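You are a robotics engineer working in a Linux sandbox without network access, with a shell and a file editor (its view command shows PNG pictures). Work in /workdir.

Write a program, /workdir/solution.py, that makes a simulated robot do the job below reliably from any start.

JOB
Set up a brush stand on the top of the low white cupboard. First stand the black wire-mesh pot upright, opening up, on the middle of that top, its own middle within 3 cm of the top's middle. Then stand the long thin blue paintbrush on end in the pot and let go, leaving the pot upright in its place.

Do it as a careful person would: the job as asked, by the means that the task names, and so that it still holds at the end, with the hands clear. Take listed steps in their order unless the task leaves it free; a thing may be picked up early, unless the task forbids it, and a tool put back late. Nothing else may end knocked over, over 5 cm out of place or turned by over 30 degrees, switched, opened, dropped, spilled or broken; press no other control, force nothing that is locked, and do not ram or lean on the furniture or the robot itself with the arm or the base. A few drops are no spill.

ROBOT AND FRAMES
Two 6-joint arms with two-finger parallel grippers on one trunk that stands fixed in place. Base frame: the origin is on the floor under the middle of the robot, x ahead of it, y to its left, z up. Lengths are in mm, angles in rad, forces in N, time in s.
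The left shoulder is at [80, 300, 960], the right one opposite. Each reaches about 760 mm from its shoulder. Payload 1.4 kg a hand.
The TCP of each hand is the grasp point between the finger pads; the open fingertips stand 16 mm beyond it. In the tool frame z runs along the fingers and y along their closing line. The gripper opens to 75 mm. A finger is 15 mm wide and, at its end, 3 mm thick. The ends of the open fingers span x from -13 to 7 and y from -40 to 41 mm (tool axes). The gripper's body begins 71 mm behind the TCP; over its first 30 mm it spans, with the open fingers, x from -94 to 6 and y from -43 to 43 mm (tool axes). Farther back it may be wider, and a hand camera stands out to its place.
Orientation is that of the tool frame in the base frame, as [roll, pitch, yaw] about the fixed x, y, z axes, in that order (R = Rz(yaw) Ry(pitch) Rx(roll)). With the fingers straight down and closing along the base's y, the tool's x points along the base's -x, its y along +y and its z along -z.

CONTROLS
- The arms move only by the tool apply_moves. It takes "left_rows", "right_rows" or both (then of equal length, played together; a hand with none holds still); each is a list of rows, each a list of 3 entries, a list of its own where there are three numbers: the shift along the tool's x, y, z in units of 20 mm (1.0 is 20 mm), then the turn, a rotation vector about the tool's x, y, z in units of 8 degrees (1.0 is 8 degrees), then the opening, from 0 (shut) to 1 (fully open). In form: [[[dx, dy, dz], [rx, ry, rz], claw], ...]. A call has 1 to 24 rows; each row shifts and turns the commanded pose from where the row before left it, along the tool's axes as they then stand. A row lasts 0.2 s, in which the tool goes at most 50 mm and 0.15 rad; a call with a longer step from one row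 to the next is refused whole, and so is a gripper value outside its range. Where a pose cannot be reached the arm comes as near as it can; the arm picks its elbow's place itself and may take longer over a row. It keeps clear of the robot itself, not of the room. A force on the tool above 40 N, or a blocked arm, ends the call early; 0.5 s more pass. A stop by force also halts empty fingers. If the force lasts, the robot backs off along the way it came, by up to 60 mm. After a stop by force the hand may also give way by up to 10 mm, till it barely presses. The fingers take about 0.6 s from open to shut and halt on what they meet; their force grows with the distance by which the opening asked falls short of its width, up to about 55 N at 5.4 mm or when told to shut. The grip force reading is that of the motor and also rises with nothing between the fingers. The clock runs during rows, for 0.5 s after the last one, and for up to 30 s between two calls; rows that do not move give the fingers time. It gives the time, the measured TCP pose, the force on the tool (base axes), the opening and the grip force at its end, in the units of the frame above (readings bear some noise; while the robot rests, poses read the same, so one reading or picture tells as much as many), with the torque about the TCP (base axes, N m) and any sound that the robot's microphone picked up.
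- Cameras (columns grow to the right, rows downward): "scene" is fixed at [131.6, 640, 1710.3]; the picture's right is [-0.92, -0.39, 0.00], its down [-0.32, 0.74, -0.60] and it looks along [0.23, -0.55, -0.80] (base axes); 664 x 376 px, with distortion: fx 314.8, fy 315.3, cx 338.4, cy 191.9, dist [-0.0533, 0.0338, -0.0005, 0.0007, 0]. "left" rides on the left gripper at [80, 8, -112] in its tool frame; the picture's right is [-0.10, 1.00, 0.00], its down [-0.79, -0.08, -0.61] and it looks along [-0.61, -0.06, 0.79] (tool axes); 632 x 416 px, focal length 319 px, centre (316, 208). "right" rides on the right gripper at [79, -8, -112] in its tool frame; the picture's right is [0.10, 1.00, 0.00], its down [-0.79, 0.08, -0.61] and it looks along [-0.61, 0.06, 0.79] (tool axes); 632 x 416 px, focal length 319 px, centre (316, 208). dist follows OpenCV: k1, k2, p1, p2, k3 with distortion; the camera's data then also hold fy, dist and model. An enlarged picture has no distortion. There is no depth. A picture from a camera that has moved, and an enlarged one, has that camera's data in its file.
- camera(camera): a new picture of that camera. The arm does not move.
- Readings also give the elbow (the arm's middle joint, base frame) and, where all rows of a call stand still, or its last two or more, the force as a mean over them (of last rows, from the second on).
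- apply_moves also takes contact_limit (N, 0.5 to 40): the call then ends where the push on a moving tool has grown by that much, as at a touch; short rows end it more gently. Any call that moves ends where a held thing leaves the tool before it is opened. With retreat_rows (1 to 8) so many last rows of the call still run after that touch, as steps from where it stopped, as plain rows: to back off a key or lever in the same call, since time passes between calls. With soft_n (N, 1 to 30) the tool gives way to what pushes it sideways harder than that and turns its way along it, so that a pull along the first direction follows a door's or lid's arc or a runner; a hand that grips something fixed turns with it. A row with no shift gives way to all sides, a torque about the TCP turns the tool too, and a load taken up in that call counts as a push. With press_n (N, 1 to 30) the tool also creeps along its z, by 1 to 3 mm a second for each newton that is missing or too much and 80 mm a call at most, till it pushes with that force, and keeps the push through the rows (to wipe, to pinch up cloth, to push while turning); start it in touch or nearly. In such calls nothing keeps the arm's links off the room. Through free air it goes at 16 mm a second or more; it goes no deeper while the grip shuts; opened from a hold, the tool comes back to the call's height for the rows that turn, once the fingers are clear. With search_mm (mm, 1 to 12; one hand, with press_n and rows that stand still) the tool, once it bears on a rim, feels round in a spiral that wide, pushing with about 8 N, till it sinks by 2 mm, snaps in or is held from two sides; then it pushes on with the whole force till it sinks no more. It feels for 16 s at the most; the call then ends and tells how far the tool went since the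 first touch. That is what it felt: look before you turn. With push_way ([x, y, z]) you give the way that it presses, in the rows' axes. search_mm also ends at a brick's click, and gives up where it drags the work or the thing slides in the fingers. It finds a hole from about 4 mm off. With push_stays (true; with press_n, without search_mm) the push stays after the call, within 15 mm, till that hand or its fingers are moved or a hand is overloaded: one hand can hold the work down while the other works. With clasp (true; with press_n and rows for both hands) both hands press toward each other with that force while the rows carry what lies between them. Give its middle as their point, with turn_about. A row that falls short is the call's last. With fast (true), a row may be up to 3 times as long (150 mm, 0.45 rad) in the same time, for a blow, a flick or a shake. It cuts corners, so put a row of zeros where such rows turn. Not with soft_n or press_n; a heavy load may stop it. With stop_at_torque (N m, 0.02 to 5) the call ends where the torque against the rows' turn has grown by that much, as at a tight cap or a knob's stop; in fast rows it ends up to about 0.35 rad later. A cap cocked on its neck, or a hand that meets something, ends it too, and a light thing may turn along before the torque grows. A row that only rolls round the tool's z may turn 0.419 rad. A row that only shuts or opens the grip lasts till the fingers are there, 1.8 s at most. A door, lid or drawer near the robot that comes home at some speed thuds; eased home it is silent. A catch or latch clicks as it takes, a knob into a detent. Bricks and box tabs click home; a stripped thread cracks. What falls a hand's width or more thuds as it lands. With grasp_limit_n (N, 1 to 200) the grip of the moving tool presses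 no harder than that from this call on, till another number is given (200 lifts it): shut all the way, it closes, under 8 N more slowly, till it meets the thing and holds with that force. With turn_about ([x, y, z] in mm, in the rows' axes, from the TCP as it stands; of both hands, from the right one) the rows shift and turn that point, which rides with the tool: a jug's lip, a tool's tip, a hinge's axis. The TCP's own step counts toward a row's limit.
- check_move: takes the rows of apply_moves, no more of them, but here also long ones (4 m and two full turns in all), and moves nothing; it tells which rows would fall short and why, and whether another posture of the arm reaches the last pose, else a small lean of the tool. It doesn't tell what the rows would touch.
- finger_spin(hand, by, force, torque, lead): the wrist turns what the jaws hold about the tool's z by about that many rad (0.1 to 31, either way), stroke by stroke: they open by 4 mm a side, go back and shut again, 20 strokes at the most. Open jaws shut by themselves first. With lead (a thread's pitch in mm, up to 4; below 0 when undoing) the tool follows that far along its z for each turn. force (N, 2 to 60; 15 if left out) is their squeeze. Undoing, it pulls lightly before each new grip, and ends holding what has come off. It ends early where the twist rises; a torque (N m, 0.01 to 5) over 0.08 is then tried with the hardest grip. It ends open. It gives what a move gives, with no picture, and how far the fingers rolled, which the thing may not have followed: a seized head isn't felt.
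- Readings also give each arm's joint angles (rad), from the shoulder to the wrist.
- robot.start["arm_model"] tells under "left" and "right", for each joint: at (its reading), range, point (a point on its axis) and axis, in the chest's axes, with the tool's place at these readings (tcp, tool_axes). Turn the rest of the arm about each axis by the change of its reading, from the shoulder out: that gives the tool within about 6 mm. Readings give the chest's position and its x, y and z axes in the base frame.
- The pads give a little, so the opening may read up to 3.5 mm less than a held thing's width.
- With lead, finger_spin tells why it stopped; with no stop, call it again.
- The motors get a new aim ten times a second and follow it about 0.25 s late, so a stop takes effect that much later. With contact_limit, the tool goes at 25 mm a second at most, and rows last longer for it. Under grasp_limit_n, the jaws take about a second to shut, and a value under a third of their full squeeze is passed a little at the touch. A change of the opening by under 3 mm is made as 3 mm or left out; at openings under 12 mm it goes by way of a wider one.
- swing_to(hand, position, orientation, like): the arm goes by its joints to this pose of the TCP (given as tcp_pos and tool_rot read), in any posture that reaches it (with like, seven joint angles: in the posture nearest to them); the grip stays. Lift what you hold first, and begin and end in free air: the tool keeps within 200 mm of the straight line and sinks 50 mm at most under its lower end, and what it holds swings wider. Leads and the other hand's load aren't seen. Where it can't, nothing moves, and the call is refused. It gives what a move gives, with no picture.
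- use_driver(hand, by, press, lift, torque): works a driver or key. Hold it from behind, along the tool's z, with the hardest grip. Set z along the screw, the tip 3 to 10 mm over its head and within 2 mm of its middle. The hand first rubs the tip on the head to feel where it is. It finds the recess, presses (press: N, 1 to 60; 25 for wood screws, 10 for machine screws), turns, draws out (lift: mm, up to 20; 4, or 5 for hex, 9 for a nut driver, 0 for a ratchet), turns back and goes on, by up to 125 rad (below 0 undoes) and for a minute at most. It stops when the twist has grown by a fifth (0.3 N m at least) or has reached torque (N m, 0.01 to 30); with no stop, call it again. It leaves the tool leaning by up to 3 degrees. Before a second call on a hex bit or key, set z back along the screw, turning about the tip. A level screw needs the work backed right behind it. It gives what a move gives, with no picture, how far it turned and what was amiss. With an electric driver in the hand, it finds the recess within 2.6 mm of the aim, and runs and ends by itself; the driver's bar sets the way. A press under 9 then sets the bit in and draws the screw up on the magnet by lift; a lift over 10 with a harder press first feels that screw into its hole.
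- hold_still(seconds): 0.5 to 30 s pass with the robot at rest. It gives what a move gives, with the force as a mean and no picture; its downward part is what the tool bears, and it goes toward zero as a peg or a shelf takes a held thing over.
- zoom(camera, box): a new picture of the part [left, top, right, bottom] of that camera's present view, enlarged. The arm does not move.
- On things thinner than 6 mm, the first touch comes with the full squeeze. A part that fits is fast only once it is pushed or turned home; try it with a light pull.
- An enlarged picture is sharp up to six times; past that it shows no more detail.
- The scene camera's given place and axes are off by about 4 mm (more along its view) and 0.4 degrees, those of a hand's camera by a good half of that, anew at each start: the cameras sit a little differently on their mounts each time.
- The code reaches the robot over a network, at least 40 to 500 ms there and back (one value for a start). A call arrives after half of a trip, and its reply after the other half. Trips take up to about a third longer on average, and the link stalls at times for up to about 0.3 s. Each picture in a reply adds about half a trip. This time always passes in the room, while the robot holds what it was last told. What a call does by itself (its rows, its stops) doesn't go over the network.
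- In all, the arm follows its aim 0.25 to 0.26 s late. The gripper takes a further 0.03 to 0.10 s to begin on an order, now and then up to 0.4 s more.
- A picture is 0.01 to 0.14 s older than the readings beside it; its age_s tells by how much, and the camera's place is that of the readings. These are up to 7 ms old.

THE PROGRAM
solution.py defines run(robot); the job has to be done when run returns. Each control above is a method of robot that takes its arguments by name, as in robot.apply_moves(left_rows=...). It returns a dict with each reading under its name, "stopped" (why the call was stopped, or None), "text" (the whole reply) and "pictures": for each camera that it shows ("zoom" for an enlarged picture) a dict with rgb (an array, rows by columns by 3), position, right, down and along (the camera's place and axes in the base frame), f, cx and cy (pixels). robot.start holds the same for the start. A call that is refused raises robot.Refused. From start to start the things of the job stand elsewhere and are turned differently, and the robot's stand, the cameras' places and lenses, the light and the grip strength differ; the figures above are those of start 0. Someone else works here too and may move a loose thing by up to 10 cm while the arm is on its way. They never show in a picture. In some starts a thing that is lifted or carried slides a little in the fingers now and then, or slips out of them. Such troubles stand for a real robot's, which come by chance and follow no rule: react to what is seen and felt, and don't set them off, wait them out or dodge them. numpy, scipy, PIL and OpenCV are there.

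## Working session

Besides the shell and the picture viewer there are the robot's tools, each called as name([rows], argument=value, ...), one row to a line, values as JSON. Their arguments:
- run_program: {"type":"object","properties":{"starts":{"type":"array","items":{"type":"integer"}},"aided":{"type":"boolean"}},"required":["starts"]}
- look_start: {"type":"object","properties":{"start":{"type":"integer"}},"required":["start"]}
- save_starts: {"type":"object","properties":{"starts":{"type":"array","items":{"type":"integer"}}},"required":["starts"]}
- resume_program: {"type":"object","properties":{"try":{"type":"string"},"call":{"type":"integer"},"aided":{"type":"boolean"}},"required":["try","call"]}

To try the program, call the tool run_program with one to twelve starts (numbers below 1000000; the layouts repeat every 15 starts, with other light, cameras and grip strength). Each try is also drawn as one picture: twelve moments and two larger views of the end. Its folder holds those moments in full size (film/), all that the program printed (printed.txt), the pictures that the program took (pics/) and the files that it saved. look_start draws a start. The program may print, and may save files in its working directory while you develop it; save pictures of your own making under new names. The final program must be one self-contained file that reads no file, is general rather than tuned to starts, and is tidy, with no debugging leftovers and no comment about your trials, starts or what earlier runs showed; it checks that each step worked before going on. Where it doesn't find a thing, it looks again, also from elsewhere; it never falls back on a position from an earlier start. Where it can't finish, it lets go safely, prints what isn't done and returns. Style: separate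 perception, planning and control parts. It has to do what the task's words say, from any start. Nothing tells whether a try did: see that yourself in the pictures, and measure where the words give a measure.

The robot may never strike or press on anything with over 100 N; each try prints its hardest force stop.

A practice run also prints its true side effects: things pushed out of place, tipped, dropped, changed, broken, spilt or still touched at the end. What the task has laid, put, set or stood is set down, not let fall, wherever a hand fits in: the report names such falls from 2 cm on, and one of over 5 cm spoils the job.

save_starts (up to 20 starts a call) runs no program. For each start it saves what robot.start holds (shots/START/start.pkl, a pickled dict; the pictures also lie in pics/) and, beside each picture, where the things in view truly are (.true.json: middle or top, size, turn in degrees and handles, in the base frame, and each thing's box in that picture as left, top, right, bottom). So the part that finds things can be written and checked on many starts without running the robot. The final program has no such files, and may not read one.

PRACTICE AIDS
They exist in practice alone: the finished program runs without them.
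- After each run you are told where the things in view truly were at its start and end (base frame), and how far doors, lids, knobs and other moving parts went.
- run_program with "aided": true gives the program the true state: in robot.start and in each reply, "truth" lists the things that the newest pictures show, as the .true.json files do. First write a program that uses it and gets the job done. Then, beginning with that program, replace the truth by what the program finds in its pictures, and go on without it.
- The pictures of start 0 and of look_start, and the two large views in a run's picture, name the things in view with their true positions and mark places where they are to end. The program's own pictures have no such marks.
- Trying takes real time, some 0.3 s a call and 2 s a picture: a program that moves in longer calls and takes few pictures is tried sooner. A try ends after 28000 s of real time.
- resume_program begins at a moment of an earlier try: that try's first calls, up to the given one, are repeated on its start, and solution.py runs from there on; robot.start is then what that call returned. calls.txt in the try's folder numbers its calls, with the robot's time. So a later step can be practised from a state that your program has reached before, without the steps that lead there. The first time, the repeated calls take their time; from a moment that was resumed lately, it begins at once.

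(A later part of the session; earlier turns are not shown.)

View /workdir/pics/m.png

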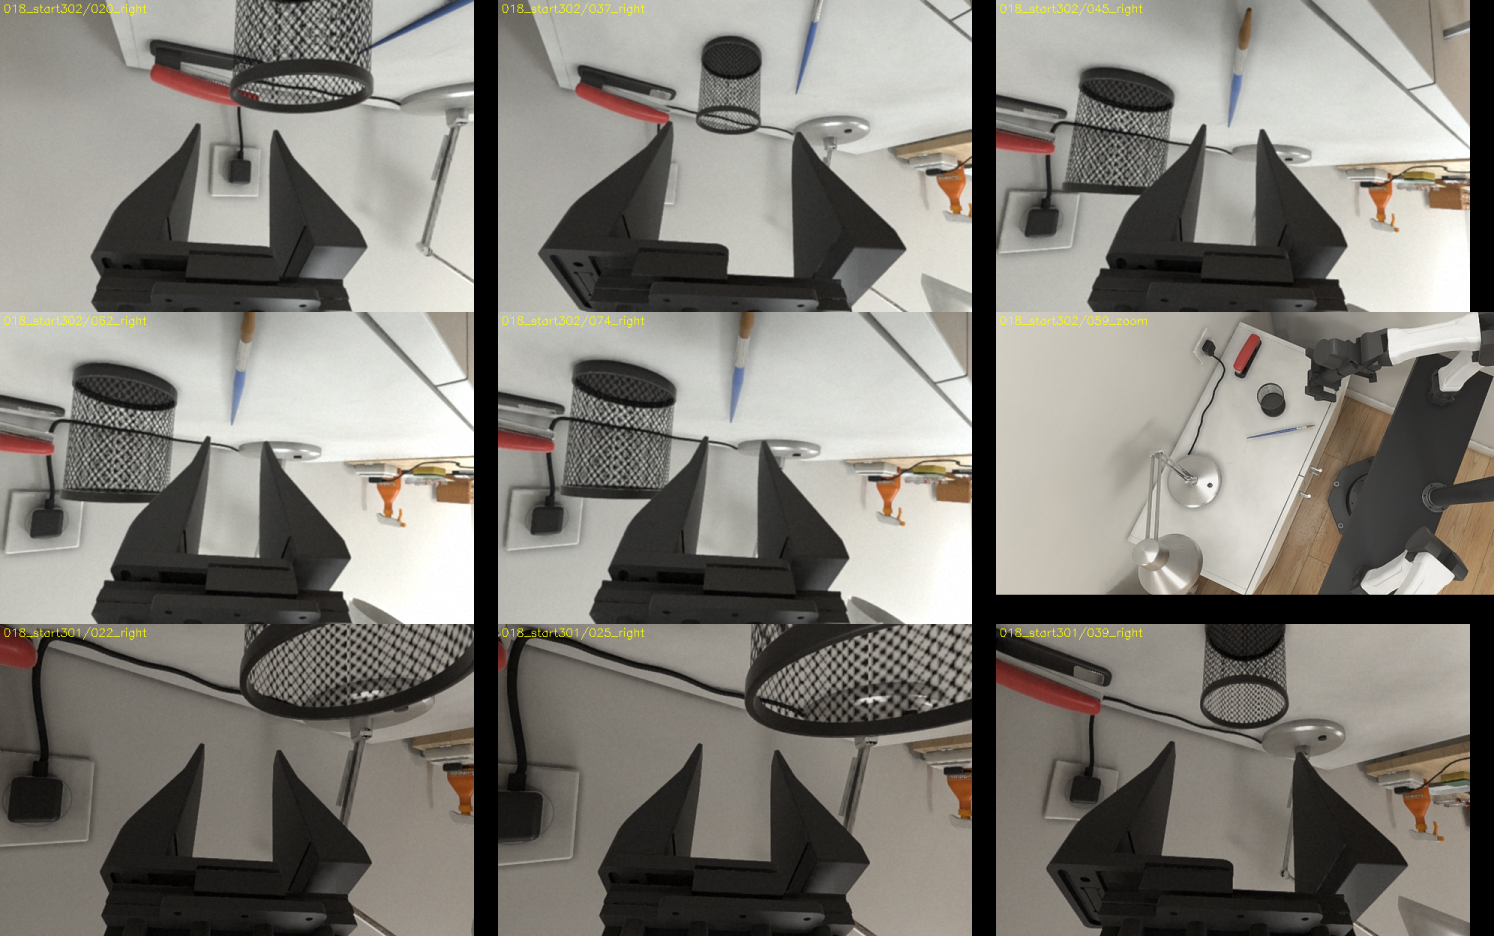

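```bash
cd /workdir && ls && wc -l src/* && cat src/00_head.py src/10_view.py src/20_pot.py
```

```text
dev
pics
runs
shots
solution.py
src
start0
   58 src/00_head.py
  146 src/10_view.py
  159 src/20_pot.py
  118 src/30_brush.py
  288 src/40_plan.py
  165 src/50_control.py
  402 src/60_job.py
 1336 total
"""Set up a brush stand: mesh pot on the middle of the cupboard's top, paintbrush on end in it.

Lengths are in mm and angles in rad; places are in the base frame unless said otherwise.
After some geometry come four parts: perception, planning, control, and the job that ties them.
"""
from copy import copy
from dataclasses import dataclass

import cv2
import numpy as np
from scipy import ndimage
from scipy.optimize import least_squares
from scipy.spatial.transform import Rotation

# Sizes of the things.
TOP_Z, TOP_LENGTH, TOP_DEPTH, DOOR_THICKNESS = 800.0, 800.0, 400.0, 20.0
POT_RADIUS, POT_HEIGHT, POT_FLOOR, RIM_HEIGHT, MESH_RADIUS = 40.0, 98.0, 4.0, 7.0, 38.5
BRUSH_LENGTH, BRUSH_RADIUS, BRUSH_BELLY = 225.0, 4.5, 140.0
# Distances from the handle's end and the widths there: of the blue handle, of the brown bristles.
BRUSH_PROFILE = (([-1, 1, 45, 138, 165, 168], [0, 2.5, 5.5, 8.7, 6.5, 0]),
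                 ([195, 198, 206, 225], [0, 5.0, 6.5, 1.0]))
# How far the fingertips stand beyond the TCP, and the arm's body out from the line through its joints.
FINGERTIP, ARM_RADIUS = 16.0, 72.0

UP = np.array([0.0, 0.0, 1.0])
FLAT = np.array([1.0, 1.0, 0.0])
deg = np.radians


def unit(v):
    return v / np.linalg.norm(v, axis=-1, keepdims=True)


def heading(angle):
    return np.array([np.cos(angle), np.sin(angle), 0.0])


def bearing(v):
    return float(np.arctan2(v[1], v[0]))


def turn(rotation_vector):
    return Rotation.from_rotvec(rotation_vector).as_matrix()


def turn_between(a, b):
    """Rotation vector, in a's own axes, that takes orientation a to b."""
    return Rotation.from_matrix(a.T @ b).as_rotvec()


def flat_distance(a, b):
    return float(np.linalg.norm((a - b) * FLAT))


def segment_distance(points, a, b):
    share = np.clip((points - a) @ (b - a) / max((b - a) @ (b - a), 1e-9), 0.0, 1.0)
    return np.linalg.norm(points - a - np.multiply.outer(share, b - a), axis=-1)


# ---------------------------------------------------------------------------------------------
# Perception
# ---------------------------------------------------------------------------------------------

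# How far a camera's given pose may put a thing off in height and in lean.
HEIGHT_SLACK, HAND_TILT_SLACK, SCENE_TILT_SLACK = 12.0, 0.05, 0.005


class View:
    """One picture with its camera."""

    def __init__(self, picture):
        self.rgb = np.asarray(picture["rgb"], np.float32)
        self.position = np.array(picture["position"], float)
        self.axes = Rotation.from_matrix(
            [picture["right"], picture["down"], picture["along"]]).as_matrix()
        self.focal = np.array([picture["f"], picture.get("fy", picture["f"])], float)
        self.centre = np.array([picture["cx"], picture["cy"]], float)
        self.dist = np.array(picture.get("dist", np.zeros(5)), float)
        self.size = np.array(self.rgb.shape[1::-1])
        self.grey = cv2.GaussianBlur(self.rgb.mean(axis=2), (0, 0), 0.7)
        self.white = float(np.percentile(self.grey, 85))

    def project(self, points):
        local = (points - self.position) @ self.axes.T
        xy = local[..., :2] / np.maximum(local[..., 2:], 1.0)
        if self.dist.any():
            k1, k2, p1, p2, k3 = self.dist
            x, y = xy[..., 0], xy[..., 1]
            r2 = np.minimum(x * x + y * y, 3.0)
            gain = 1 + r2 * (k1 + r2 * (k2 + r2 * k3))
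            xy = np.stack([x * gain + 2 * p1 * x * y + p2 * (r2 + 2 * x * x),
                           y * gain + 2 * p2 * x * y + p1 * (r2 + 2 * y * y)], axis=-1)
        return xy * self.focal + self.centre

    def rays(self, pixels):
        xy = (np.asarray(pixels, float) - self.centre) / self.focal
        if self.dist.any():
            xy = cv2.undistortPoints(xy.reshape(-1, 1, 2), np.eye(3), self.dist).reshape(xy.shape)
        return unit(np.concatenate([xy, np.ones_like(xy[..., :1])], axis=-1) @ self.axes)

    def on_plane(self, pixels, point, normal=UP):
        """Where the rays through these pixels meet a plane."""
        rays = self.rays(pixels)
        return self.position + rays * ((point - self.position) @ normal / (rays @ normal))[..., None]

    def onto_top(self, point):
        """The point, moved along its line of sight to the height of the cupboard's top."""
        sight = point - self.position
        return self.position + sight * (TOP_Z - self.position[2]) / sight[2]

    def aligned(self, seen, known):
        """This view, its camera so placed that the pot it has seen stands upright on the known one."""
        level = turn(np.cross(seen.axis, UP))
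        view = copy(self)
        view.position = known.mouth + level @ (self.position - seen.mouth)
        view.axes = self.axes @ level.T
        return view

    def blanked(self, skeleton):
        """This view with NaN for grey wherever the arms, given as points along them, may show."""
        view = copy(self)
        view.grey = self.grey.copy()
        for point, (column, row) in zip(skeleton, self.project(skeleton)):
            radius = ARM_RADIUS * self.pixels_per_mm(point)
            cv2.circle(view.grey, (int(column), int(row)), int(radius), np.nan, cv2.FILLED)
        return view

    def pixels_per_mm(self, point):
        return self.focal[0] / max((point - self.position) @ self.axes[2], 50.0)

    def shows(self, pixels, margin=0):
        return ((pixels >= margin) & (pixels <= self.size - 1 - margin)).all(axis=-1)

    @staticmethod
    def sample(image, pixels):
        """Values of an image at these pixels; NaN outside of it."""
        return ndimage.map_coordinates(image, [pixels[..., 1], pixels[..., 0]], order=1, cval=np.nan)


@dataclass
class Top:
    """The cupboard's top; its yaw is the heading from its front edge to its back edge."""
    middle: np.ndarray
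    yaw: float

    def point(self, back, left):
        return (self.middle + np.multiply.outer(back, heading(self.yaw))
                + np.multiply.outer(left, heading(self.yaw + np.pi / 2)))

    def margin(self, points):
        """How far the points lie inside of the top's edges."""
        offset = points - self.middle
        return np.minimum(TOP_DEPTH / 2 - abs(offset @ heading(self.yaw)),
                          TOP_LENGTH / 2 - abs(offset @ heading(self.yaw + np.pi / 2)))

    def grid(self, step):
        back, left = np.meshgrid(np.arange(-TOP_DEPTH / 2, TOP_DEPTH / 2, step),
                                 np.arange(-TOP_LENGTH / 2, TOP_LENGTH / 2, step))
        return self.point(back.ravel(), left.ravel())


def find_top(views):
    """Match the outline of the top, which is brighter than all round it; None if in doubt.

    The views are those of one camera, and each counts where it is not blanked.
    """
    step = 2.0
    depth, length = round((TOP_DEPTH + DOOR_THICKNESS) / step), round(TOP_LENGTH / step)
    backs, lefts = np.arange(100.0, 1000.0, step), np.arange(-800.0, 800.0, step)
    log_greys = [np.log(view.grey + 8) for view in views]

    def match(yaw, height_error=0.0):
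        """The best score, its lead over any place well apart from there, and the top."""
        frame = Top(UP * (TOP_Z + height_error), yaw)
        pixels = views[0].project(frame.point(*np.meshgrid(backs, lefts, indexing="ij")))
        plans = np.array([View.sample(log_grey, pixels) for log_grey in log_greys])
        sums = []
        for axis in (0, 1):
            rises = ndimage.gaussian_filter1d(plans, 1.5, axis=axis + 1, order=1)
            rise = np.nansum(rises, axis=0) / np.maximum(np.isfinite(rises).sum(axis=0), 1)
            rise = 0.6 * np.tanh(rise / 0.02) + 0.4 * np.tanh(rise / 0.08)
            sums.append(np.cumsum(rise, axis=1 - axis))
        across = sums[0][:, length:] - sums[0][:, :-length]
        along = sums[1][depth:] - sums[1][:-depth]
        scores = ndimage.gaussian_filter((across[:-depth] - across[depth:]) / length
                                         + (along[:, :-length] - along[:, length:]) / depth, 1.0) / 4
        i, j = np.unravel_index(scores.argmax(), scores.shape)
        rows, columns = np.indices(scores.shape, sparse=True)
        rival = scores[np.hypot(rows - i, columns - j) * step > 25.0].max()
        middle = frame.point(backs[i] + DOOR_THICKNESS + TOP_DEPTH / 2, lefts[j] + TOP_LENGTH / 2)
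        return scores[i, j], scores[i, j] - rival, Top(views[0].onto_top(middle), yaw)

    *_, rough = max((match(yaw) for yaw in deg(np.arange(-15, 15.1, 1.5))), key=lambda m: m[0])
    score, lead, top = max((match(yaw, error) for yaw in rough.yaw + deg(np.linspace(-1, 1, 5))
                            for error in np.arange(-24.0, 33.0, 8.0)), key=lambda m: m[0])
    print("   top", top.middle.round(1), np.degrees(top.yaw).round(1), round(score, 3), round(lead, 3))  # DEV
    return top if score > 0.3 and lead > 0.1 else None


def find_clutter(views, top):
    """Places on the top that something darker stands on or hides, wherever they are not blanked."""
    places = top.grid(10.0)
    grey = np.fmax.reduce([view.sample(view.grey, view.project(places)) for view in views])
    return places[np.nan_to_num(grey, nan=np.inf) < 0.55 * np.nanmedian(grey)]

@dataclass
class Pot:
    """A pot by the middle of its foot and the direction from there to its mouth."""
    foot: np.ndarray
    axis: np.ndarray
    score: float = 1.0

    @property
    def mouth(self):
        return self.foot + self.axis * POT_HEIGHT

    @property
    def middle(self):
        return self.foot + self.axis * POT_HEIGHT / 2


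def pot_outline(feet, axis, eye, count, rim_only=False):
    """Points on the outline of pots, or of their solid rims alone: lower arc, upper arc and both sides.

    Returns the points, the outline's direction at them and the way out of the pot, each as
    an array of pots by 3 * count points.
    """
    bottom, side_radius = (POT_HEIGHT - RIM_HEIGHT, POT_RADIUS) if rim_only else (0.0, MESH_RADIUS)
    sight = eye - feet
    height = (sight @ axis)[:, None]
    toward = sight - height * axis
    limit = np.arccos(np.minimum(POT_RADIUS / np.linalg.norm(toward, axis=1), 0.99))[:, None]
    toward = unit(toward)
    span = np.linspace(-1, 1, count)
    near, far = span * limit, np.pi + span * (np.pi - limit)
    angles = np.hstack([np.where(height < bottom, far, near), np.where(height > POT_HEIGHT, far, near),
                        np.repeat([-1.0, 1.0], count // 2) * limit])[..., None]
    wall = np.tile(bottom + np.linspace(0.3, 0.7, count // 2) * (POT_HEIGHT - bottom), 2)
    levels = np.r_[np.full(count, bottom), np.full(count, POT_HEIGHT), wall][:, None]
    radii = np.repeat([POT_RADIUS, POT_RADIUS, side_radius], count)[:, None]
    ends = np.repeat([-1.0, 1.0, 0.0], count)[:, None]
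    radial = np.cos(angles) * toward[:, None] + np.sin(angles) * np.cross(axis, toward)[:, None]
    points = feet[:, None] + (radii - 0.7 * abs(ends)) * radial + (levels - 0.7 * ends) * axis
    tangents = np.where(ends == 0, axis, np.cross(axis, radial))
    outward = unit(np.cross(tangents, points - eye))
    outward *= np.sign(np.sum(outward * (radial + ends * axis), axis=-1, keepdims=True))
    return points + 0.8 * abs(ends) * outward, tangents, outward


def search_pot(view, feet, step, keep):
    """The few of these places at which an upright pot best explains the picture."""
    reach = view.pixels_per_mm(feet.mean(axis=0)) * step
    kernel = np.ones((2 * int(reach / 2) + 1,) * 2, np.uint8)
    darkest = np.log(cv2.erode(view.grey, kernel) + 8)
    smooth = np.log(cv2.GaussianBlur(view.grey, (0, 0), max(reach / 4, 0.3)) + 8)
    scores = []
    for chunk in np.array_split(feet, len(feet) // 4000 + 1):
        points, _, outward = pot_outline(chunk, UP, view.position, 14)
        inner = view.sample(darkest, view.project(points - 2.0 * outward))
        outer = view.sample(smooth, view.project(points + (step + 1.5) * outward))
        contrast = np.nan_to_num(np.clip(outer - inner, -0.2, 1.0)).reshape(-1, 3, 14).mean(axis=2)
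        scores.append(contrast @ [1.0, 1.0, 0.6] + contrast[:, :2].min(axis=1))
    scores = np.concatenate(scores)
    best = []
    for _ in range(keep):
        best.append(feet[scores.argmax()])
        scores[np.linalg.norm(feet - best[-1], axis=1) < 4 * step] = -np.inf
    return best


def outline_edges(view, pot, reach, rim_only):
    """Look across the pot's outline, so many pixels each way, for the step from dark to bright."""
    outline = pot_outline(pot.foot[None], pot.axis, view.position, 40, rim_only)
    points, tangents, outward = (part[0] for part in outline)
    pixels = view.project(points)
    along = unit(view.project(points + tangents) - pixels)
    normals = along[:, ::-1] * [1, -1]
    normals *= np.sign(np.sum(normals * (view.project(points + outward) - pixels), axis=1))[:, None]
    width = max(1.5 * view.pixels_per_mm(pot.middle), 1.5)
    pad = int(2 * width + 1)
    offsets = np.arange(-2 * int(reach) - pad, 2 * int(reach) + pad + 1) / 2
    grid = (pixels[:, None, None] + offsets[:, None, None] * normals[:, None, None]
            + np.linspace(-width, width, 5)[:, None] * along[:, None, None])
    profile = view.sample(view.grey, grid).mean(axis=2)
    mean = ndimage.uniform_filter1d(np.nan_to_num(profile), pad, axis=1)
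    outer, inner = (np.roll(mean, s * (pad // 2 + 1), axis=1)[:, pad:-pad] for s in (-1, 1))
    rise = ndimage.gaussian_filter1d(np.nan_to_num(profile), 2.0, axis=1, order=1)[:, pad:-pad]
    offsets = offsets[pad:-pad]
    strength = np.maximum(rise, 0) * np.maximum(outer - inner, 0) * np.exp(-(offsets / reach) ** 2)
    pick = strength.argmax(axis=1)
    rows = np.arange(len(pick))
    seen = np.isfinite(profile).all(axis=1) & (outer.max(axis=1) > 0.3 * view.white)
    found = seen & (inner[rows, pick] < 0.8 * outer[rows, pick])
    return pixels + offsets[pick, None] * normals, normals, seen, found


def fit_pot(view, pot, tilt_slack, rim_only=False):
    """Refine a pot's pose on its outline. The slack tells how far its lean may be off.

    Its score is the share of the outline in view that the picture bears out.
    """
    def posed(x):
        axis = turn([*x[3:], 0]) @ pot.axis
        return Pot(pot.mouth + x[:3] - POT_HEIGHT * axis, axis)

    def misses(x):
        guess = posed(x)
        points = pot_outline(guess.foot[None], guess.axis, view.position, 40, rim_only)[0][0]
        return np.sum((view.project(points) - edges) * normals, axis=1)

    def residuals(x):
        miss = misses(x)[found] / noise
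        robust = np.sign(miss) * np.sqrt(np.log1p(miss ** 2))
        return np.r_[robust, x[2] / HEIGHT_SLACK, x[3:] / tilt_slack]

    scale = view.pixels_per_mm(pot.middle)
    x = np.zeros(5)
    for reach in (7.0, 5.0, 3.5, 2.0, 2.0):
        noise = max(0.25 * reach * scale, 0.5)
        edges, normals, seen, found = outline_edges(view, posed(x), max(reach * scale, 2.0), rim_only)
        if found.sum() < 20:
            return Pot(pot.foot, pot.axis, 0.0)
        x = least_squares(residuals, x, x_scale=[1, 1, 1, 0.02, 0.02], max_nfev=15).x
    fitted = posed(x)
    agree = found & (abs(misses(x)) < max(1.2 * scale, 0.8))
    fitted.score = agree.mean() if rim_only else agree.sum() / max(seen.sum(), 50)
    return fitted


def find_pot(view, feet, step, tilt_slack, least_score):
    """The upright pot near one of these places, or None."""
    fits = [fit_pot(view, Pot(foot, UP), tilt_slack) for foot in search_pot(view, feet, step, 3)]
    best = max(fits, key=lambda pot: pot.score)
    print("   pot", np.round(best.foot, 1), np.degrees(best.axis[:2]).round(1), [round(float(f.score), 2) for f in fits])  # DEV
    return best if best.score >= least_score else None


def find_pot_by_hand(view, foot, radius):
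    """The pot near this place in the view of a hand's camera, whose height and lean are unsure."""
    step = 4.0 if radius < 80 else 5.0
    feet = places_round(foot, radius, np.arange(-30.0, 31.0, step + 1), step)
    return find_pot(view, feet, step, HAND_TILT_SLACK, 0.8)


def find_pot_by_rim(view, pot):
    """The pot from close by, where little more than its rim shows; None if it has been moved."""
    fits = [fit_pot(view, Pot(foot, pot.axis), HAND_TILT_SLACK, rim_only=True)
            for foot in places_round(pot.foot, 14.0, [0.0], 7.0)]
    best = max(fits, key=lambda fit: fit.score)
    print("   rim", np.round(best.foot, 1), np.degrees(best.axis[:2]).round(1), [round(float(f.score), 2) for f in fits])  # DEV
    return best if best.score >= 0.72 and np.linalg.norm(best.mouth - pot.mouth) < 25.0 else None


def find_pot_in_scene(view, feet, least_score):
    """Where on the top the scene camera sees the pot's foot, or None."""
    pot = find_pot(view, feet, 4.0, SCENE_TILT_SLACK, least_score)
    return None if pot is None else view.onto_top(pot.foot)


def places_round(point, radius, heights, step):
    side = np.arange(-radius, radius + 1, step)
    offsets = np.stack(np.meshgrid(side, side, heights), axis=-1).reshape(-1, 3)
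    return point + offsets[np.hypot(offsets[:, 0], offsets[:, 1]) <= radius]
```

```bash
cd /workdir && cat src/30_brush.py src/40_plan.py
```

```text
@dataclass
class Brush:
    """A brush by the end of its handle and the direction from there to its bristles."""
    end: np.ndarray
    axis: np.ndarray

    def at(self, distance):
        return self.end + np.multiply.outer(distance, self.axis)

    @property
    def middle(self):
        return self.at(BRUSH_LENGTH / 2)

    def distance(self, points):
        return segment_distance(points, self.end, self.at(BRUSH_LENGTH))


def tints(view):
    """How blue and how brown each pixel is, with the light's own colour taken out."""
    light = np.median(view.rgb[view.grey >= 0.6 * view.white], axis=0)
    red, green, blue = cv2.GaussianBlur(view.rgb / (light + 1e-3), (0, 0), 0.7).transpose(2, 0, 1)
    level = red + blue + 0.25
    return (blue - red) / level, np.minimum(red - blue, 3 * (green - blue)) / level


def blue_line(view, blue, point, normal, radius):
    """The line in a plane, near the point, along which most blue pixels lie; or None."""
    pixels = np.argwhere(blue > 0.1)[:, ::-1]
    if len(pixels) < 12:
        return None
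    points = view.on_plane(pixels, point, normal)
    points = points[np.linalg.norm(points - point, axis=1) < radius]
    if len(points) < 12:
        return None
    pairs = points[np.random.default_rng(0).integers(len(points), size=(300, 2))]
    pairs = pairs[np.linalg.norm(pairs[:, 0] - pairs[:, 1], axis=1) > 25.0]
    if not len(pairs):
        return None

    def near(centre, direction):
        return np.linalg.norm(np.cross(points - centre, direction), axis=1) < 1.5 * BRUSH_RADIUS

    centre, direction = max(((a, unit(b - a)) for a, b in pairs), key=lambda line: near(*line).sum())
    for _ in range(3):
        close = points[near(centre, direction)]
        centre = close.mean(axis=0)
        direction = np.linalg.svd(close - centre, full_matrices=False)[2][0]
    return centre, direction


def find_brush(view, point, normal, radius, depth_slack=0.0):
    """The brush in the plane through the point, within the radius of it; or None.

    Its line comes from the blue pixels. Its place on the line, the way it points and, within
    the slack, its distance come from the widths of the handle and the bristles along the line.
    """
    blue, brown = tints(view)
    line = blue_line(view, blue, point, normal, radius)
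    if line is None:
        return None
    centre, direction = line
    along, across = np.arange(-BRUSH_LENGTH, BRUSH_LENGTH + 1), np.arange(-8, 8.1, 0.5)
    strip = view.project(centre + along[:, None, None] * direction
                         + across[:, None] * np.cross(normal, direction))
    cover = np.nan_to_num([np.clip((view.sample(tint, strip) - 0.05) / 0.2, 0, 1)
                           for tint in (blue, brown)])
    widths = 0.5 * np.maximum(cover - cover[..., [0, -1]].max(axis=2, keepdims=True), 0).sum(axis=2)
    lit = np.nan_to_num(view.sample(view.grey, strip)).mean(axis=1) > 0.35 * view.white
    seen = view.shows(strip[:, len(across) // 2], 1) & (lit | (widths.max(axis=0) > 1.5))
    measured = np.sqrt(widths) * seen
    if (widths[0] > 1).sum() < 45:
        return None

    distance = abs((centre - view.position) @ normal)
    ends = np.arange(-BRUSH_LENGTH, 30.0)

    def match(sign, depth_error):
        scale = 1 + depth_error / distance
        places = (sign * along - ends[:, None]) / scale
        model = seen * np.sqrt([np.interp(places, *part, left=0, right=0) for part in BRUSH_PROFILE])
        fit = np.einsum("cen,cn->e", model, measured) / np.sqrt(
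            np.einsum("cen,cen->e", model, model) * np.sum(measured ** 2) + 1e-6)
        end = centre + sign * ends[fit.argmax()] * direction
        return (fit.max() - 0.002 * (depth_error / max(depth_slack, 1.0)) ** 2,
                Brush(view.position + (end - view.position) / scale, sign * direction))

    errors = np.arange(-2 * depth_slack, 2 * depth_slack + 1, 2.0)
    score, brush = max((match(sign, error) for sign in (1, -1) for error in errors), key=lambda m: m[0])
    print("   brush", brush.middle.round(1), brush.axis.round(2), round(score, 3), (widths > 1).sum(axis=1), "depth", round((brush.end - point) @ normal, 1))  # DEV
    return brush if score > 0.8 else None


def brush_sighting(view, pot):
    """Where a blue line passes the pot's mouth and its floor, across the line of sight; or None.

    Gives the normal of the plane that holds the line and the camera, and that plane's distances
    from the middle of the mouth and of the floor.
    """
    facing = unit((view.position - pot.mouth) * FLAT)
    line = blue_line(view, tints(view)[0], pot.mouth, facing, 110.0)
    if line is None:
        return None
    centre, direction = line
    normal = unit(np.cross(direction, centre - view.position))
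    offsets = (centre - np.array([pot.mouth, pot.foot])) @ normal
    return (normal, offsets) if (abs(offsets) < POT_RADIUS + 10).all() else None


def brush_is_inside(sighting, other):
    """Whether two sightings from different sides agree on a brush that stands in the pot."""
    if sighting is None or other is None:
        return False
    normals, offsets = zip(sighting, other)
    places = np.linalg.lstsq(np.array(normals)[:, :2], np.array(offsets), rcond=0.15)[0]
    print("   inside", places.T.round(1).tolist())  # DEV
    return bool((np.linalg.norm(places, axis=0) < POT_RADIUS + np.array([8.0, 20.0])).all())


# ---------------------------------------------------------------------------------------------
# Planning
# ---------------------------------------------------------------------------------------------

TRAVEL_Z = TOP_Z + POT_HEIGHT + 50.0
POT_HOVER, POT_LIFT, BRUSH_HOVER = 40.0, 24.0, 45.0
PINCH_OFFSET, PINCH_DEPTH = 36.0, 4.0
# In the tool frame: the hand's camera, and slices through the hand as (least x, most x, half width, z).
HAND_CAMERA = np.array([80.0, 0.0, -112.0])
HAND_SLICES = ((-13, 7, 22, 16), (-40, 7, 32, -13), (-67, 7, 42, -42), (-94, 7, 55, -71),
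               (-94, 95, 55, -100))


@dataclass
class Pose:
    position: np.ndarray
    axes: np.ndarray

    def shifted(self, offset):
        return Pose(self.position + offset, self.axes)

    def place(self, points):
        """From the tool frame to the base frame."""
        return self.position + points @ self.axes.T

    def carrying(self, held):
        return Brush(self.place(held.end), self.axes @ held.axis)

    def holding(self, brush):
        """The brush in the tool frame."""
        return Brush(self.axes.T @ (brush.end - self.position), self.axes.T @ brush.axis)


def tool_axes(azimuth, tilt):
    """Fingers raised by the tilt from straight down toward the azimuth, closing across it."""
    return turn(UP * azimuth) @ turn([0, -tilt, 0]) @ np.diag([-1.0, 1.0, -1.0])


class Kinematics:
    """One arm's joints and reach."""

    def __init__(self, start, side):
        model = start["arm_model"][side]
        origin, chest = np.array(start["chest position"]), np.array(start["chest axes"])
        self.moving = np.linalg.norm(model["axis"], axis=1) > 0
        self.home = np.array(model["at"])[self.moving]
        self.limits = np.array(model["range"])[self.moving].T
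        self.pivots = origin + np.array(model["point"])[self.moving] @ chest
        self.directions = unit(np.array(model["axis"])[self.moving] @ chest)
        self.tool = Pose(origin + np.array(model["tcp"]) @ chest,
                         Rotation.from_matrix((np.array(model["tool_axes"]) @ chest).T).as_matrix())
        self.base = self.pivots[0] * FLAT

    def forward(self, joints):
        """The tool's pose, and each joint's pivot and direction."""
        rotation, shift, pivots, directions = np.eye(3), np.zeros(3), [], []
        steps = turn(self.directions * (joints - self.home)[:, None])
        for pivot, direction, step in zip(self.pivots, self.directions, steps):
            pivots.append(rotation @ pivot + shift)
            directions.append(rotation @ direction)
            shift = shift + rotation @ (pivot - step @ pivot)
            rotation = rotation @ step
        pose = Pose(rotation @ self.tool.position + shift, rotation @ self.tool.axes)
        return pose, np.array(pivots), np.array(directions)

    def skeleton(self, joints):
        """Points along the arm, from its base to the fingers and the hand's camera."""
        pose, pivots, _ = self.forward(joints)
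        chain = np.vstack([pivots, pose.position, pose.place(HAND_CAMERA)])
        return np.linspace(chain[:-1], chain[1:], 9).reshape(-1, 3)

    def solve(self, pose, seed=None, margin=0.0):
        """Joint angles for the pose, or as near to it as they go, and by how much they miss it."""
        joints = (self.home if seed is None else seed).copy()
        for _ in range(60):
            reached, pivots, directions = self.forward(joints)
            miss = np.r_[pose.position - reached.position,
                         200 * reached.axes @ turn_between(reached.axes, pose.axes)]
            if np.linalg.norm(miss) < 0.05:
                break
            jacobian = np.hstack([np.cross(directions, reached.position - pivots), 200 * directions])
            step = np.linalg.solve(jacobian @ jacobian.T + 100 * np.eye(len(joints)), jacobian @ miss)
            joints = np.clip(joints + step * min(1.0, 0.3 / abs(step).max()),
                             self.limits[0] + margin, self.limits[1] - margin)
        return joints, float(np.linalg.norm(miss))

    def reaches(self, *poses):
        """With room to spare: the soft arm must be sent somewhat beyond where it is to go."""
        for pose in poses:
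            beyond = pose.shifted(10.0 * (self.outward(pose.position) + UP))
            cramped = np.linalg.norm(pose.place(HAND_CAMERA) - self.pivots[1]) <= 110.0
            if cramped or self.solve(beyond, margin=deg(6))[1] >= 1.0:
                return False
        return True

    def first_reached(self, poses):
        return next((pose for pose in poses if self.reaches(pose)), None)

    def azimuth(self, point):
        return bearing(point - self.base)

    def outward(self, point):
        return heading(self.azimuth(point))

    def polar(self, azimuth, radius, z, tilt):
        return Pose(self.base + radius * heading(azimuth) + z * UP, tool_axes(azimuth, tilt))


def rest_pose(arm, azimuth):
    return arm.polar(azimuth, 240.0, TRAVEL_Z + 20.0, deg(10))


def folded_pose(arm, azimuth):
    """Drawn in so far that the arm can swing round without sweeping over the cupboard."""
    return arm.polar(azimuth, 200.0, 1050.0, deg(35))


def look_pose(arm, place):
    """From where the hand's camera sees all of a pot at this place, or None."""
    return arm.first_reached(
        Pose(place * FLAT - (50.0 + 2.3 * tilt) * arm.outward(place) + UP * (TRAVEL_Z + 20.0),
             tool_axes(arm.azimuth(place), deg(tilt))) for tilt in (35, 25, 15, 45, 5, 55))


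def watch_pose(arm, place):
    """From where the other hand's camera sees both the pot and a brush held over it."""
    azimuth = arm.azimuth(place - np.array([0.0, 60.0, 0.0]))
    position = place * FLAT - 200.0 * heading(azimuth) + UP * (TOP_Z + 320.0)
    return Pose(position, tool_axes(azimuth, deg(30)))


def raised_pose(arm, pose):
    """Over this pose at the height for travel, tilted outward and drawn in as the reach needs."""
    outward = arm.outward(pose.position)
    position = pose.position * FLAT + UP * max(TRAVEL_Z, pose.position[2])
    options = (Pose(position - back * outward, turn(deg(tilt) * np.cross(outward, UP)) @ pose.axes)
               for back in (0.0, 30.0, 60.0) for tilt in (0, 8, 16, 24))
    return arm.first_reached(options) or Pose(position, pose.axes)


def pinch_pose(arm, pot, tilt):
    """One finger in the pot and one outside, on the rim at the arm's right."""
    azimuth = arm.azimuth(pot.mouth)
    return Pose(pot.mouth - PINCH_OFFSET * heading(azimuth + np.pi / 2) - PINCH_DEPTH * pot.axis,
                tool_axes(azimuth, tilt))


def plan_pinch_tilt(arm, pot, shift):
    """The steepest hand with which the arm reaches the pot both here and shifted, or None."""
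    for tilt in deg(np.arange(46, 71, 4)):
        pinches = [pinch_pose(arm, Pot(pot.foot + offset, UP), tilt) for offset in (0.0, shift)]
        if arm.reaches(*pinches, *(pinch.shifted(UP * (POT_HOVER + 5.0)) for pinch in pinches)):
            return tilt
    return None


def hand_is_clear(pose, pot):
    """Whether the half-open hand at this pose keeps off the pot."""
    points = pose.place(np.array([[x, y, z] for low, high, half, z in HAND_SLICES
                                  for x in np.linspace(low, high, 7)
                                  for y in np.linspace(-half, half, 5)]))
    beside = np.linalg.norm((points - pot.foot) * FLAT, axis=1) > POT_RADIUS + 18.0
    return bool((beside | (points[:, 2] > TOP_Z + POT_HEIGHT + 10.0)).all())


@dataclass
class Grasp:
    """A way to take the lying brush: so far from its handle's end, with the hand so tilted.

    With sense 1 the handle lies on the camera's side, which puts it down when the hand comes level.
    """
    distance: float
    tilt: float
    sense: int

    def pose(self, arm, brush):
        point = brush.at(self.distance)
        fingers = tool_axes(arm.azimuth(point), self.tilt)[:, 2]
        closing = unit(np.cross(self.sense * brush.axis, fingers))
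        return Pose(point - (FINGERTIP - BRUSH_RADIUS) * fingers,
                    np.column_stack([np.cross(closing, fingers), closing, fingers]))

    def works(self, arm, brush, pot):
        pose = self.pose(arm, brush)
        return hand_is_clear(pose, pot) and arm.reaches(pose.shifted(UP * BRUSH_HOVER), pose)


def upright_pose(arm, held, end, lean):
    """The pose that puts the held brush's end there, leaning so much away from the arm."""
    axes = tool_axes(arm.azimuth(end), np.pi / 2 - lean + np.arctan2(held.axis[2], -held.axis[0]))
    return Pose(end - axes @ held.end, axes)


@dataclass
class Insertion:
    """The poses by which the held brush goes into the pot."""
    before: Pose
    over: Pose
    inside: Pose
    standing: Pose


def plan_insertion(arm, held, pot):
    """Enter nearly upright, then lean the brush the way that it will rest; None if out of reach."""
    outward, floor = arm.outward(pot.mouth), pot.mouth - UP * (POT_HEIGHT - POT_FLOOR)
    if held.end[0] < POT_HEIGHT + 15.0 or abs(np.arctan2(held.axis[2], -held.axis[0])) > deg(35):
        return None
    for entry in deg([10, 5, 0, -5]):
        before, over = (upright_pose(arm, held, pot.mouth + 35.0 * UP - back * outward, entry)
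                        for back in (90.0, 0.0))
        if not arm.reaches(over, before):
            continue
        for lean in deg([26, 22, 18, 14, 10, 5]):
            back = outward * np.tan(lean) * 42.0
            inside = upright_pose(arm, held, pot.mouth - 35.0 * UP - back / 4, (entry + lean) / 2)
            standing = upright_pose(arm, held, floor - back, lean)
            over_rim = standing.place(np.array([7.0, 0.0, FINGERTIP]))[2] - pot.mouth[2]
            if over_rim > 15.0 and standing.axes[2, 2] < 0.1 and arm.reaches(standing, inside):
                return Insertion(before, over, inside, standing)
    return None


def plan_direct_grasp(arm, brush, pot):
    """A grasp from which the brush can go straight into the pot, or None."""
    for tilt in deg(np.arange(0, 21, 5)):
        for distance in BRUSH_BELLY + np.array([0.0, -8.0, 10.0]):
            grasp = Grasp(distance, tilt, 1)
            held = grasp.pose(arm, brush).holding(brush)
            if grasp.works(arm, brush, pot) and plan_insertion(arm, held, pot):
                return grasp
    return None


def plan_any_grasp(arm, brush, pot, top):
    """A grasp that will do for laying the brush elsewhere, or None."""
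    grasps = [Grasp(distance, deg(tilt), sense) for distance in (120.0, 145.0, 90.0, 60.0, 175.0, 35.0)
              for tilt in range(0, 46, 5) for sense in (1, -1) if top.margin(brush.at(distance)) > -10.0]
    grasps.sort(key=lambda grasp: grasp.tilt + abs(grasp.distance - 120.0) / 200.0)
    return next((grasp for grasp in grasps if grasp.works(arm, brush, pot)), None)


def plan_laying(arm, held, near, pot, top, clutter):
    """A pose that lays the held brush on a free, handy part of the top near a place; or None."""
    sense = 1 if held.axis[0] < 0 else -1
    level = turn([0, -np.arctan2(sense * held.axis[2], -sense * held.axis[0]), 0])
    options = []
    for middle in top.grid(40.0) + UP * BRUSH_RADIUS:
        for roll in deg([-90, -45, 0, 45, 90]):
            axis = heading(arm.azimuth(middle) + roll)
            brush = Brush(middle - axis * BRUSH_LENGTH / 2, axis)
            if (top.margin(brush.at(np.array([0.0, BRUSH_LENGTH]))).min() > 25.0
                    and brush.distance(np.array([top.middle, pot.foot])).min() > POT_RADIUS + 50.0
                    and flat_distance(middle, arm.base) < 430.0):
                crowding = np.sum(brush.distance(clutter) < 30.0)
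                options.append((flat_distance(middle, near) + 20.0 * crowding, brush))
    for _, brush in sorted(options, key=lambda option: option[0]):
        axes = tool_axes(bearing(sense * brush.axis), 0.0) @ level
        pose = Pose(brush.end - axes @ held.end, axes)
        if (hand_is_clear(pose, pot) and arm.reaches(pose, pose.shifted(UP * BRUSH_HOVER))
                and Grasp(BRUSH_BELLY, deg(5), 1).works(arm, brush, pot)):
            return pose
    return None


def poses_between(start, goal, step):
    """Poses along the straight line from start to goal, at most a step apart."""
    shift, rotation = goal.position - start.position, turn_between(start.axes, goal.axes)
    count = int(max(np.linalg.norm(shift), 300.0 * np.linalg.norm(rotation)) / step) + 1
    return [Pose(start.position + share * shift, start.axes @ turn(share * rotation))
            for share in np.linspace(0, 1, count + 1)]


def line_path(arm, joints, goal, step):
    """Joint angles that take the tool along a straight line."""
    path = [joints]
    for pose in poses_between(arm.forward(joints)[0], goal, step)[1:]:
        path.append(arm.solve(pose, path[-1], deg(1.5))[0])
    return path


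def joint_path(arm, joints, goal):
    """Joint angles that all turn evenly, so that the wrist never winds past its stops."""
    last = arm.solve(goal, margin=deg(1.5))[0]
    length = np.linalg.norm(goal.position - arm.forward(joints)[0].position)
    count = int(max(length / 25.0, abs(last - joints).max() / 0.1)) + 2
    return list(np.linspace(joints, last, count + 1))
```

```bash
cd /workdir && cat src/50_control.py
```

```text
# ---------------------------------------------------------------------------------------------
# Control
# ---------------------------------------------------------------------------------------------

FULL_OPENING, GRIP_FORCE = 75.0, 25.0
ROW_SHIFT, ROW_TURN, ROWS_PER_CALL = 20.0, deg(8), 24
# How far each joint's aim has to lead it before friction lets it follow.
JOINT_SLACK = deg([0.18, 0.65, 0.5, 0.4, 0.25, 0.28])


class Setback(Exception):
    """A step did not work; the job takes stock and tries again."""


class Arm:
    """Moves one arm from where its readings say it is, and works its gripper and camera."""

    def __init__(self, robot, side):
        self.robot, self.side, self.reading = robot, side, robot.start
        self.model = Kinematics(robot.start, side)
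        self.opening = FULL_OPENING
        self.lead = np.zeros_like(JOINT_SLACK)

    @property
    def pose(self):
        return Pose(np.array(self.reading[f"{self.side}_tcp_pos"], float),
                    Rotation.from_euler("xyz", self.reading[f"{self.side}_tool_rot"]).as_matrix())

    @property
    def joints(self):
        read = np.array(self.reading[f"{self.side}_joint angles"])
        return self.model.solve(self.pose, read[self.model.moving])[0]

    @property
    def skeleton(self):
        return self.model.skeleton(self.joints)

    @property
    def height(self):
        return self.pose.position[2]

    @property
    def holds(self):
        return self.opening == 0 and self.reading[f"{self.side}_width"] > 1.0

    def look(self):
        return View(self.robot.camera(camera=self.side)["pictures"][self.side])

    def follow(self, path, pressing=False, **options):
        """Go along these joint angles, taking up each joint's slack wherever it turns back.

        What a pressing move falls short by is remembered, and the next move takes that push off.
        """
        aims = [path[0] + self.lead]
        for before, joints in zip(path, path[1:]):
            self.lead = np.clip(self.lead + 6 * (joints - before), -JOINT_SLACK, JOINT_SLACK)
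            aims.append(joints + self.lead)
        poses = [self.model.forward(aims[0])[0]]
        for aim in aims[1:]:
            poses += poses_between(poses[-1], self.model.forward(aim)[0], 42.0)[1:]
        rows = [[(a.axes.T @ (b.position - a.position) / ROW_SHIFT).tolist(),
                 (turn_between(a.axes, b.axes) / ROW_TURN).tolist(), self.opening / FULL_OPENING]
                for a, b in zip(poses, poses[1:])]
        self.lead = np.zeros_like(JOINT_SLACK)
        for first in range(0, len(rows), ROWS_PER_CALL):
            try:
                self.reading = self.robot.apply_moves(
                    **{f"{self.side}_rows": rows[first:first + ROWS_PER_CALL]}, **options)
            except self.robot.Refused as refusal:
                raise Setback(f"a move was refused: {refusal}") from refusal
            dev_move(self, [self.model.forward(path[-1])[0]], aims[-1], first + ROWS_PER_CALL >= len(rows))  # DEV
            if self.reading["stopped"]:
                raise Setback(f"the {self.side} arm was stopped: {self.reading['stopped']}")
        self.lead = aims[-1] - self.joints
        if not pressing:
            self.lead = np.clip(self.lead, -JOINT_SLACK, JOINT_SLACK)

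    def straight(self, pose, step, pressing=False):
        self.follow(line_path(self.model, self.joints, pose, step), pressing)

    def miss(self, pose):
        return float(np.linalg.norm(self.pose.position - pose.position))

    def is_at(self, pose):
        turned = np.linalg.norm(turn_between(self.pose.axes, pose.axes))
        return self.miss(pose) < 15.0 and turned < deg(6)

    def settle(self, pose, within):
        """Make up for what the soft joints fell short by."""
        for _ in range(3):
            if self.miss(pose) <= within:
                return
            self.straight(pose, 15.0)
        if self.miss(pose) > within + 12.0:
            raise Setback(f"the {self.side} hand did not get to its place")

    def go(self, pose, step=25.0, within=15.0):
        self.straight(pose, step)
        self.settle(pose, within)

    def swing(self, pose, within=15.0):
        if not self.is_at(pose):
            self.follow(joint_path(self.model, self.joints, pose))
        self.settle(pose, within)

    def lift(self, distance):
        self.go(self.pose.shifted(UP * distance), 10.0, 6.0)

    def rise(self):
        """Up to the height for travel."""
        if self.height < TRAVEL_Z - 12.0:
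            self.go(raised_pose(self.model, self.pose), 20.0, 10.0)

    def travel(self, pose, within=15.0):
        """Up, across and down, so as to pass over what stands on the top."""
        self.rise()
        if pose.position[2] < TRAVEL_Z - 12.0:
            self.swing(raised_pose(self.model, pose))
            self.go(pose, 20.0, within)
        else:
            self.swing(pose, within)

    def touch_down(self, pose, late=10.0):
        """Down to the pose, and so much farther at most, till the hand stops following.

        The push makes the soft arm creep sideways, so it ends by going back over the pose.
        """
        level, stalls = pose.position[2], 0
        if self.height > level + 10.0:
            self.straight(pose.shifted(UP * 7.0), 8.0)
        while self.height > level - late and stalls < (1 if self.height < level + 4.0 else 2):
            before = self.pose
            drift = (pose.position - before.position) * FLAT / 2
            self.straight(before.shifted(drift - 6.0 * (1 + stalls) * UP), 15.0, pressing=True)
            stalls = stalls + 1 if before.position[2] - self.height < 1.5 else 0
        self.straight(pose.shifted(UP * (self.height - level)), 5.0)

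    def grip(self, opening):
        self.opening = opening
        self.follow([self.joints] * 2, grasp_limit_n=GRIP_FORCE)


class SceneCamera:
    """The fixed camera over the room."""

    def __init__(self, robot):
        self.robot = robot
        self.first = View(robot.start["pictures"]["scene"])

    def look(self):
        return View(self.robot.camera(camera="scene")["pictures"]["scene"])

    def sees_past(self, skeleton, point):
        """Whether the arms, given as points along them, leave a pot at this point in sight."""
        return segment_distance(skeleton, self.first.position, point).min() > ARM_RADIUS + POT_RADIUS / 2

    def zoom(self, points):
        """An enlarged view of the part of the picture that holds these points."""
        pixels = self.first.project(points)
        low = np.clip(pixels.min(axis=0) - 12, 0, self.first.size - 60)
        high = np.clip(pixels.max(axis=0) + 12, low + 60, self.first.size)
        box = [int(edge) for edge in (*low, *high)]
        return View(self.robot.zoom(camera="scene", box=box)["pictures"]["zoom"])
```

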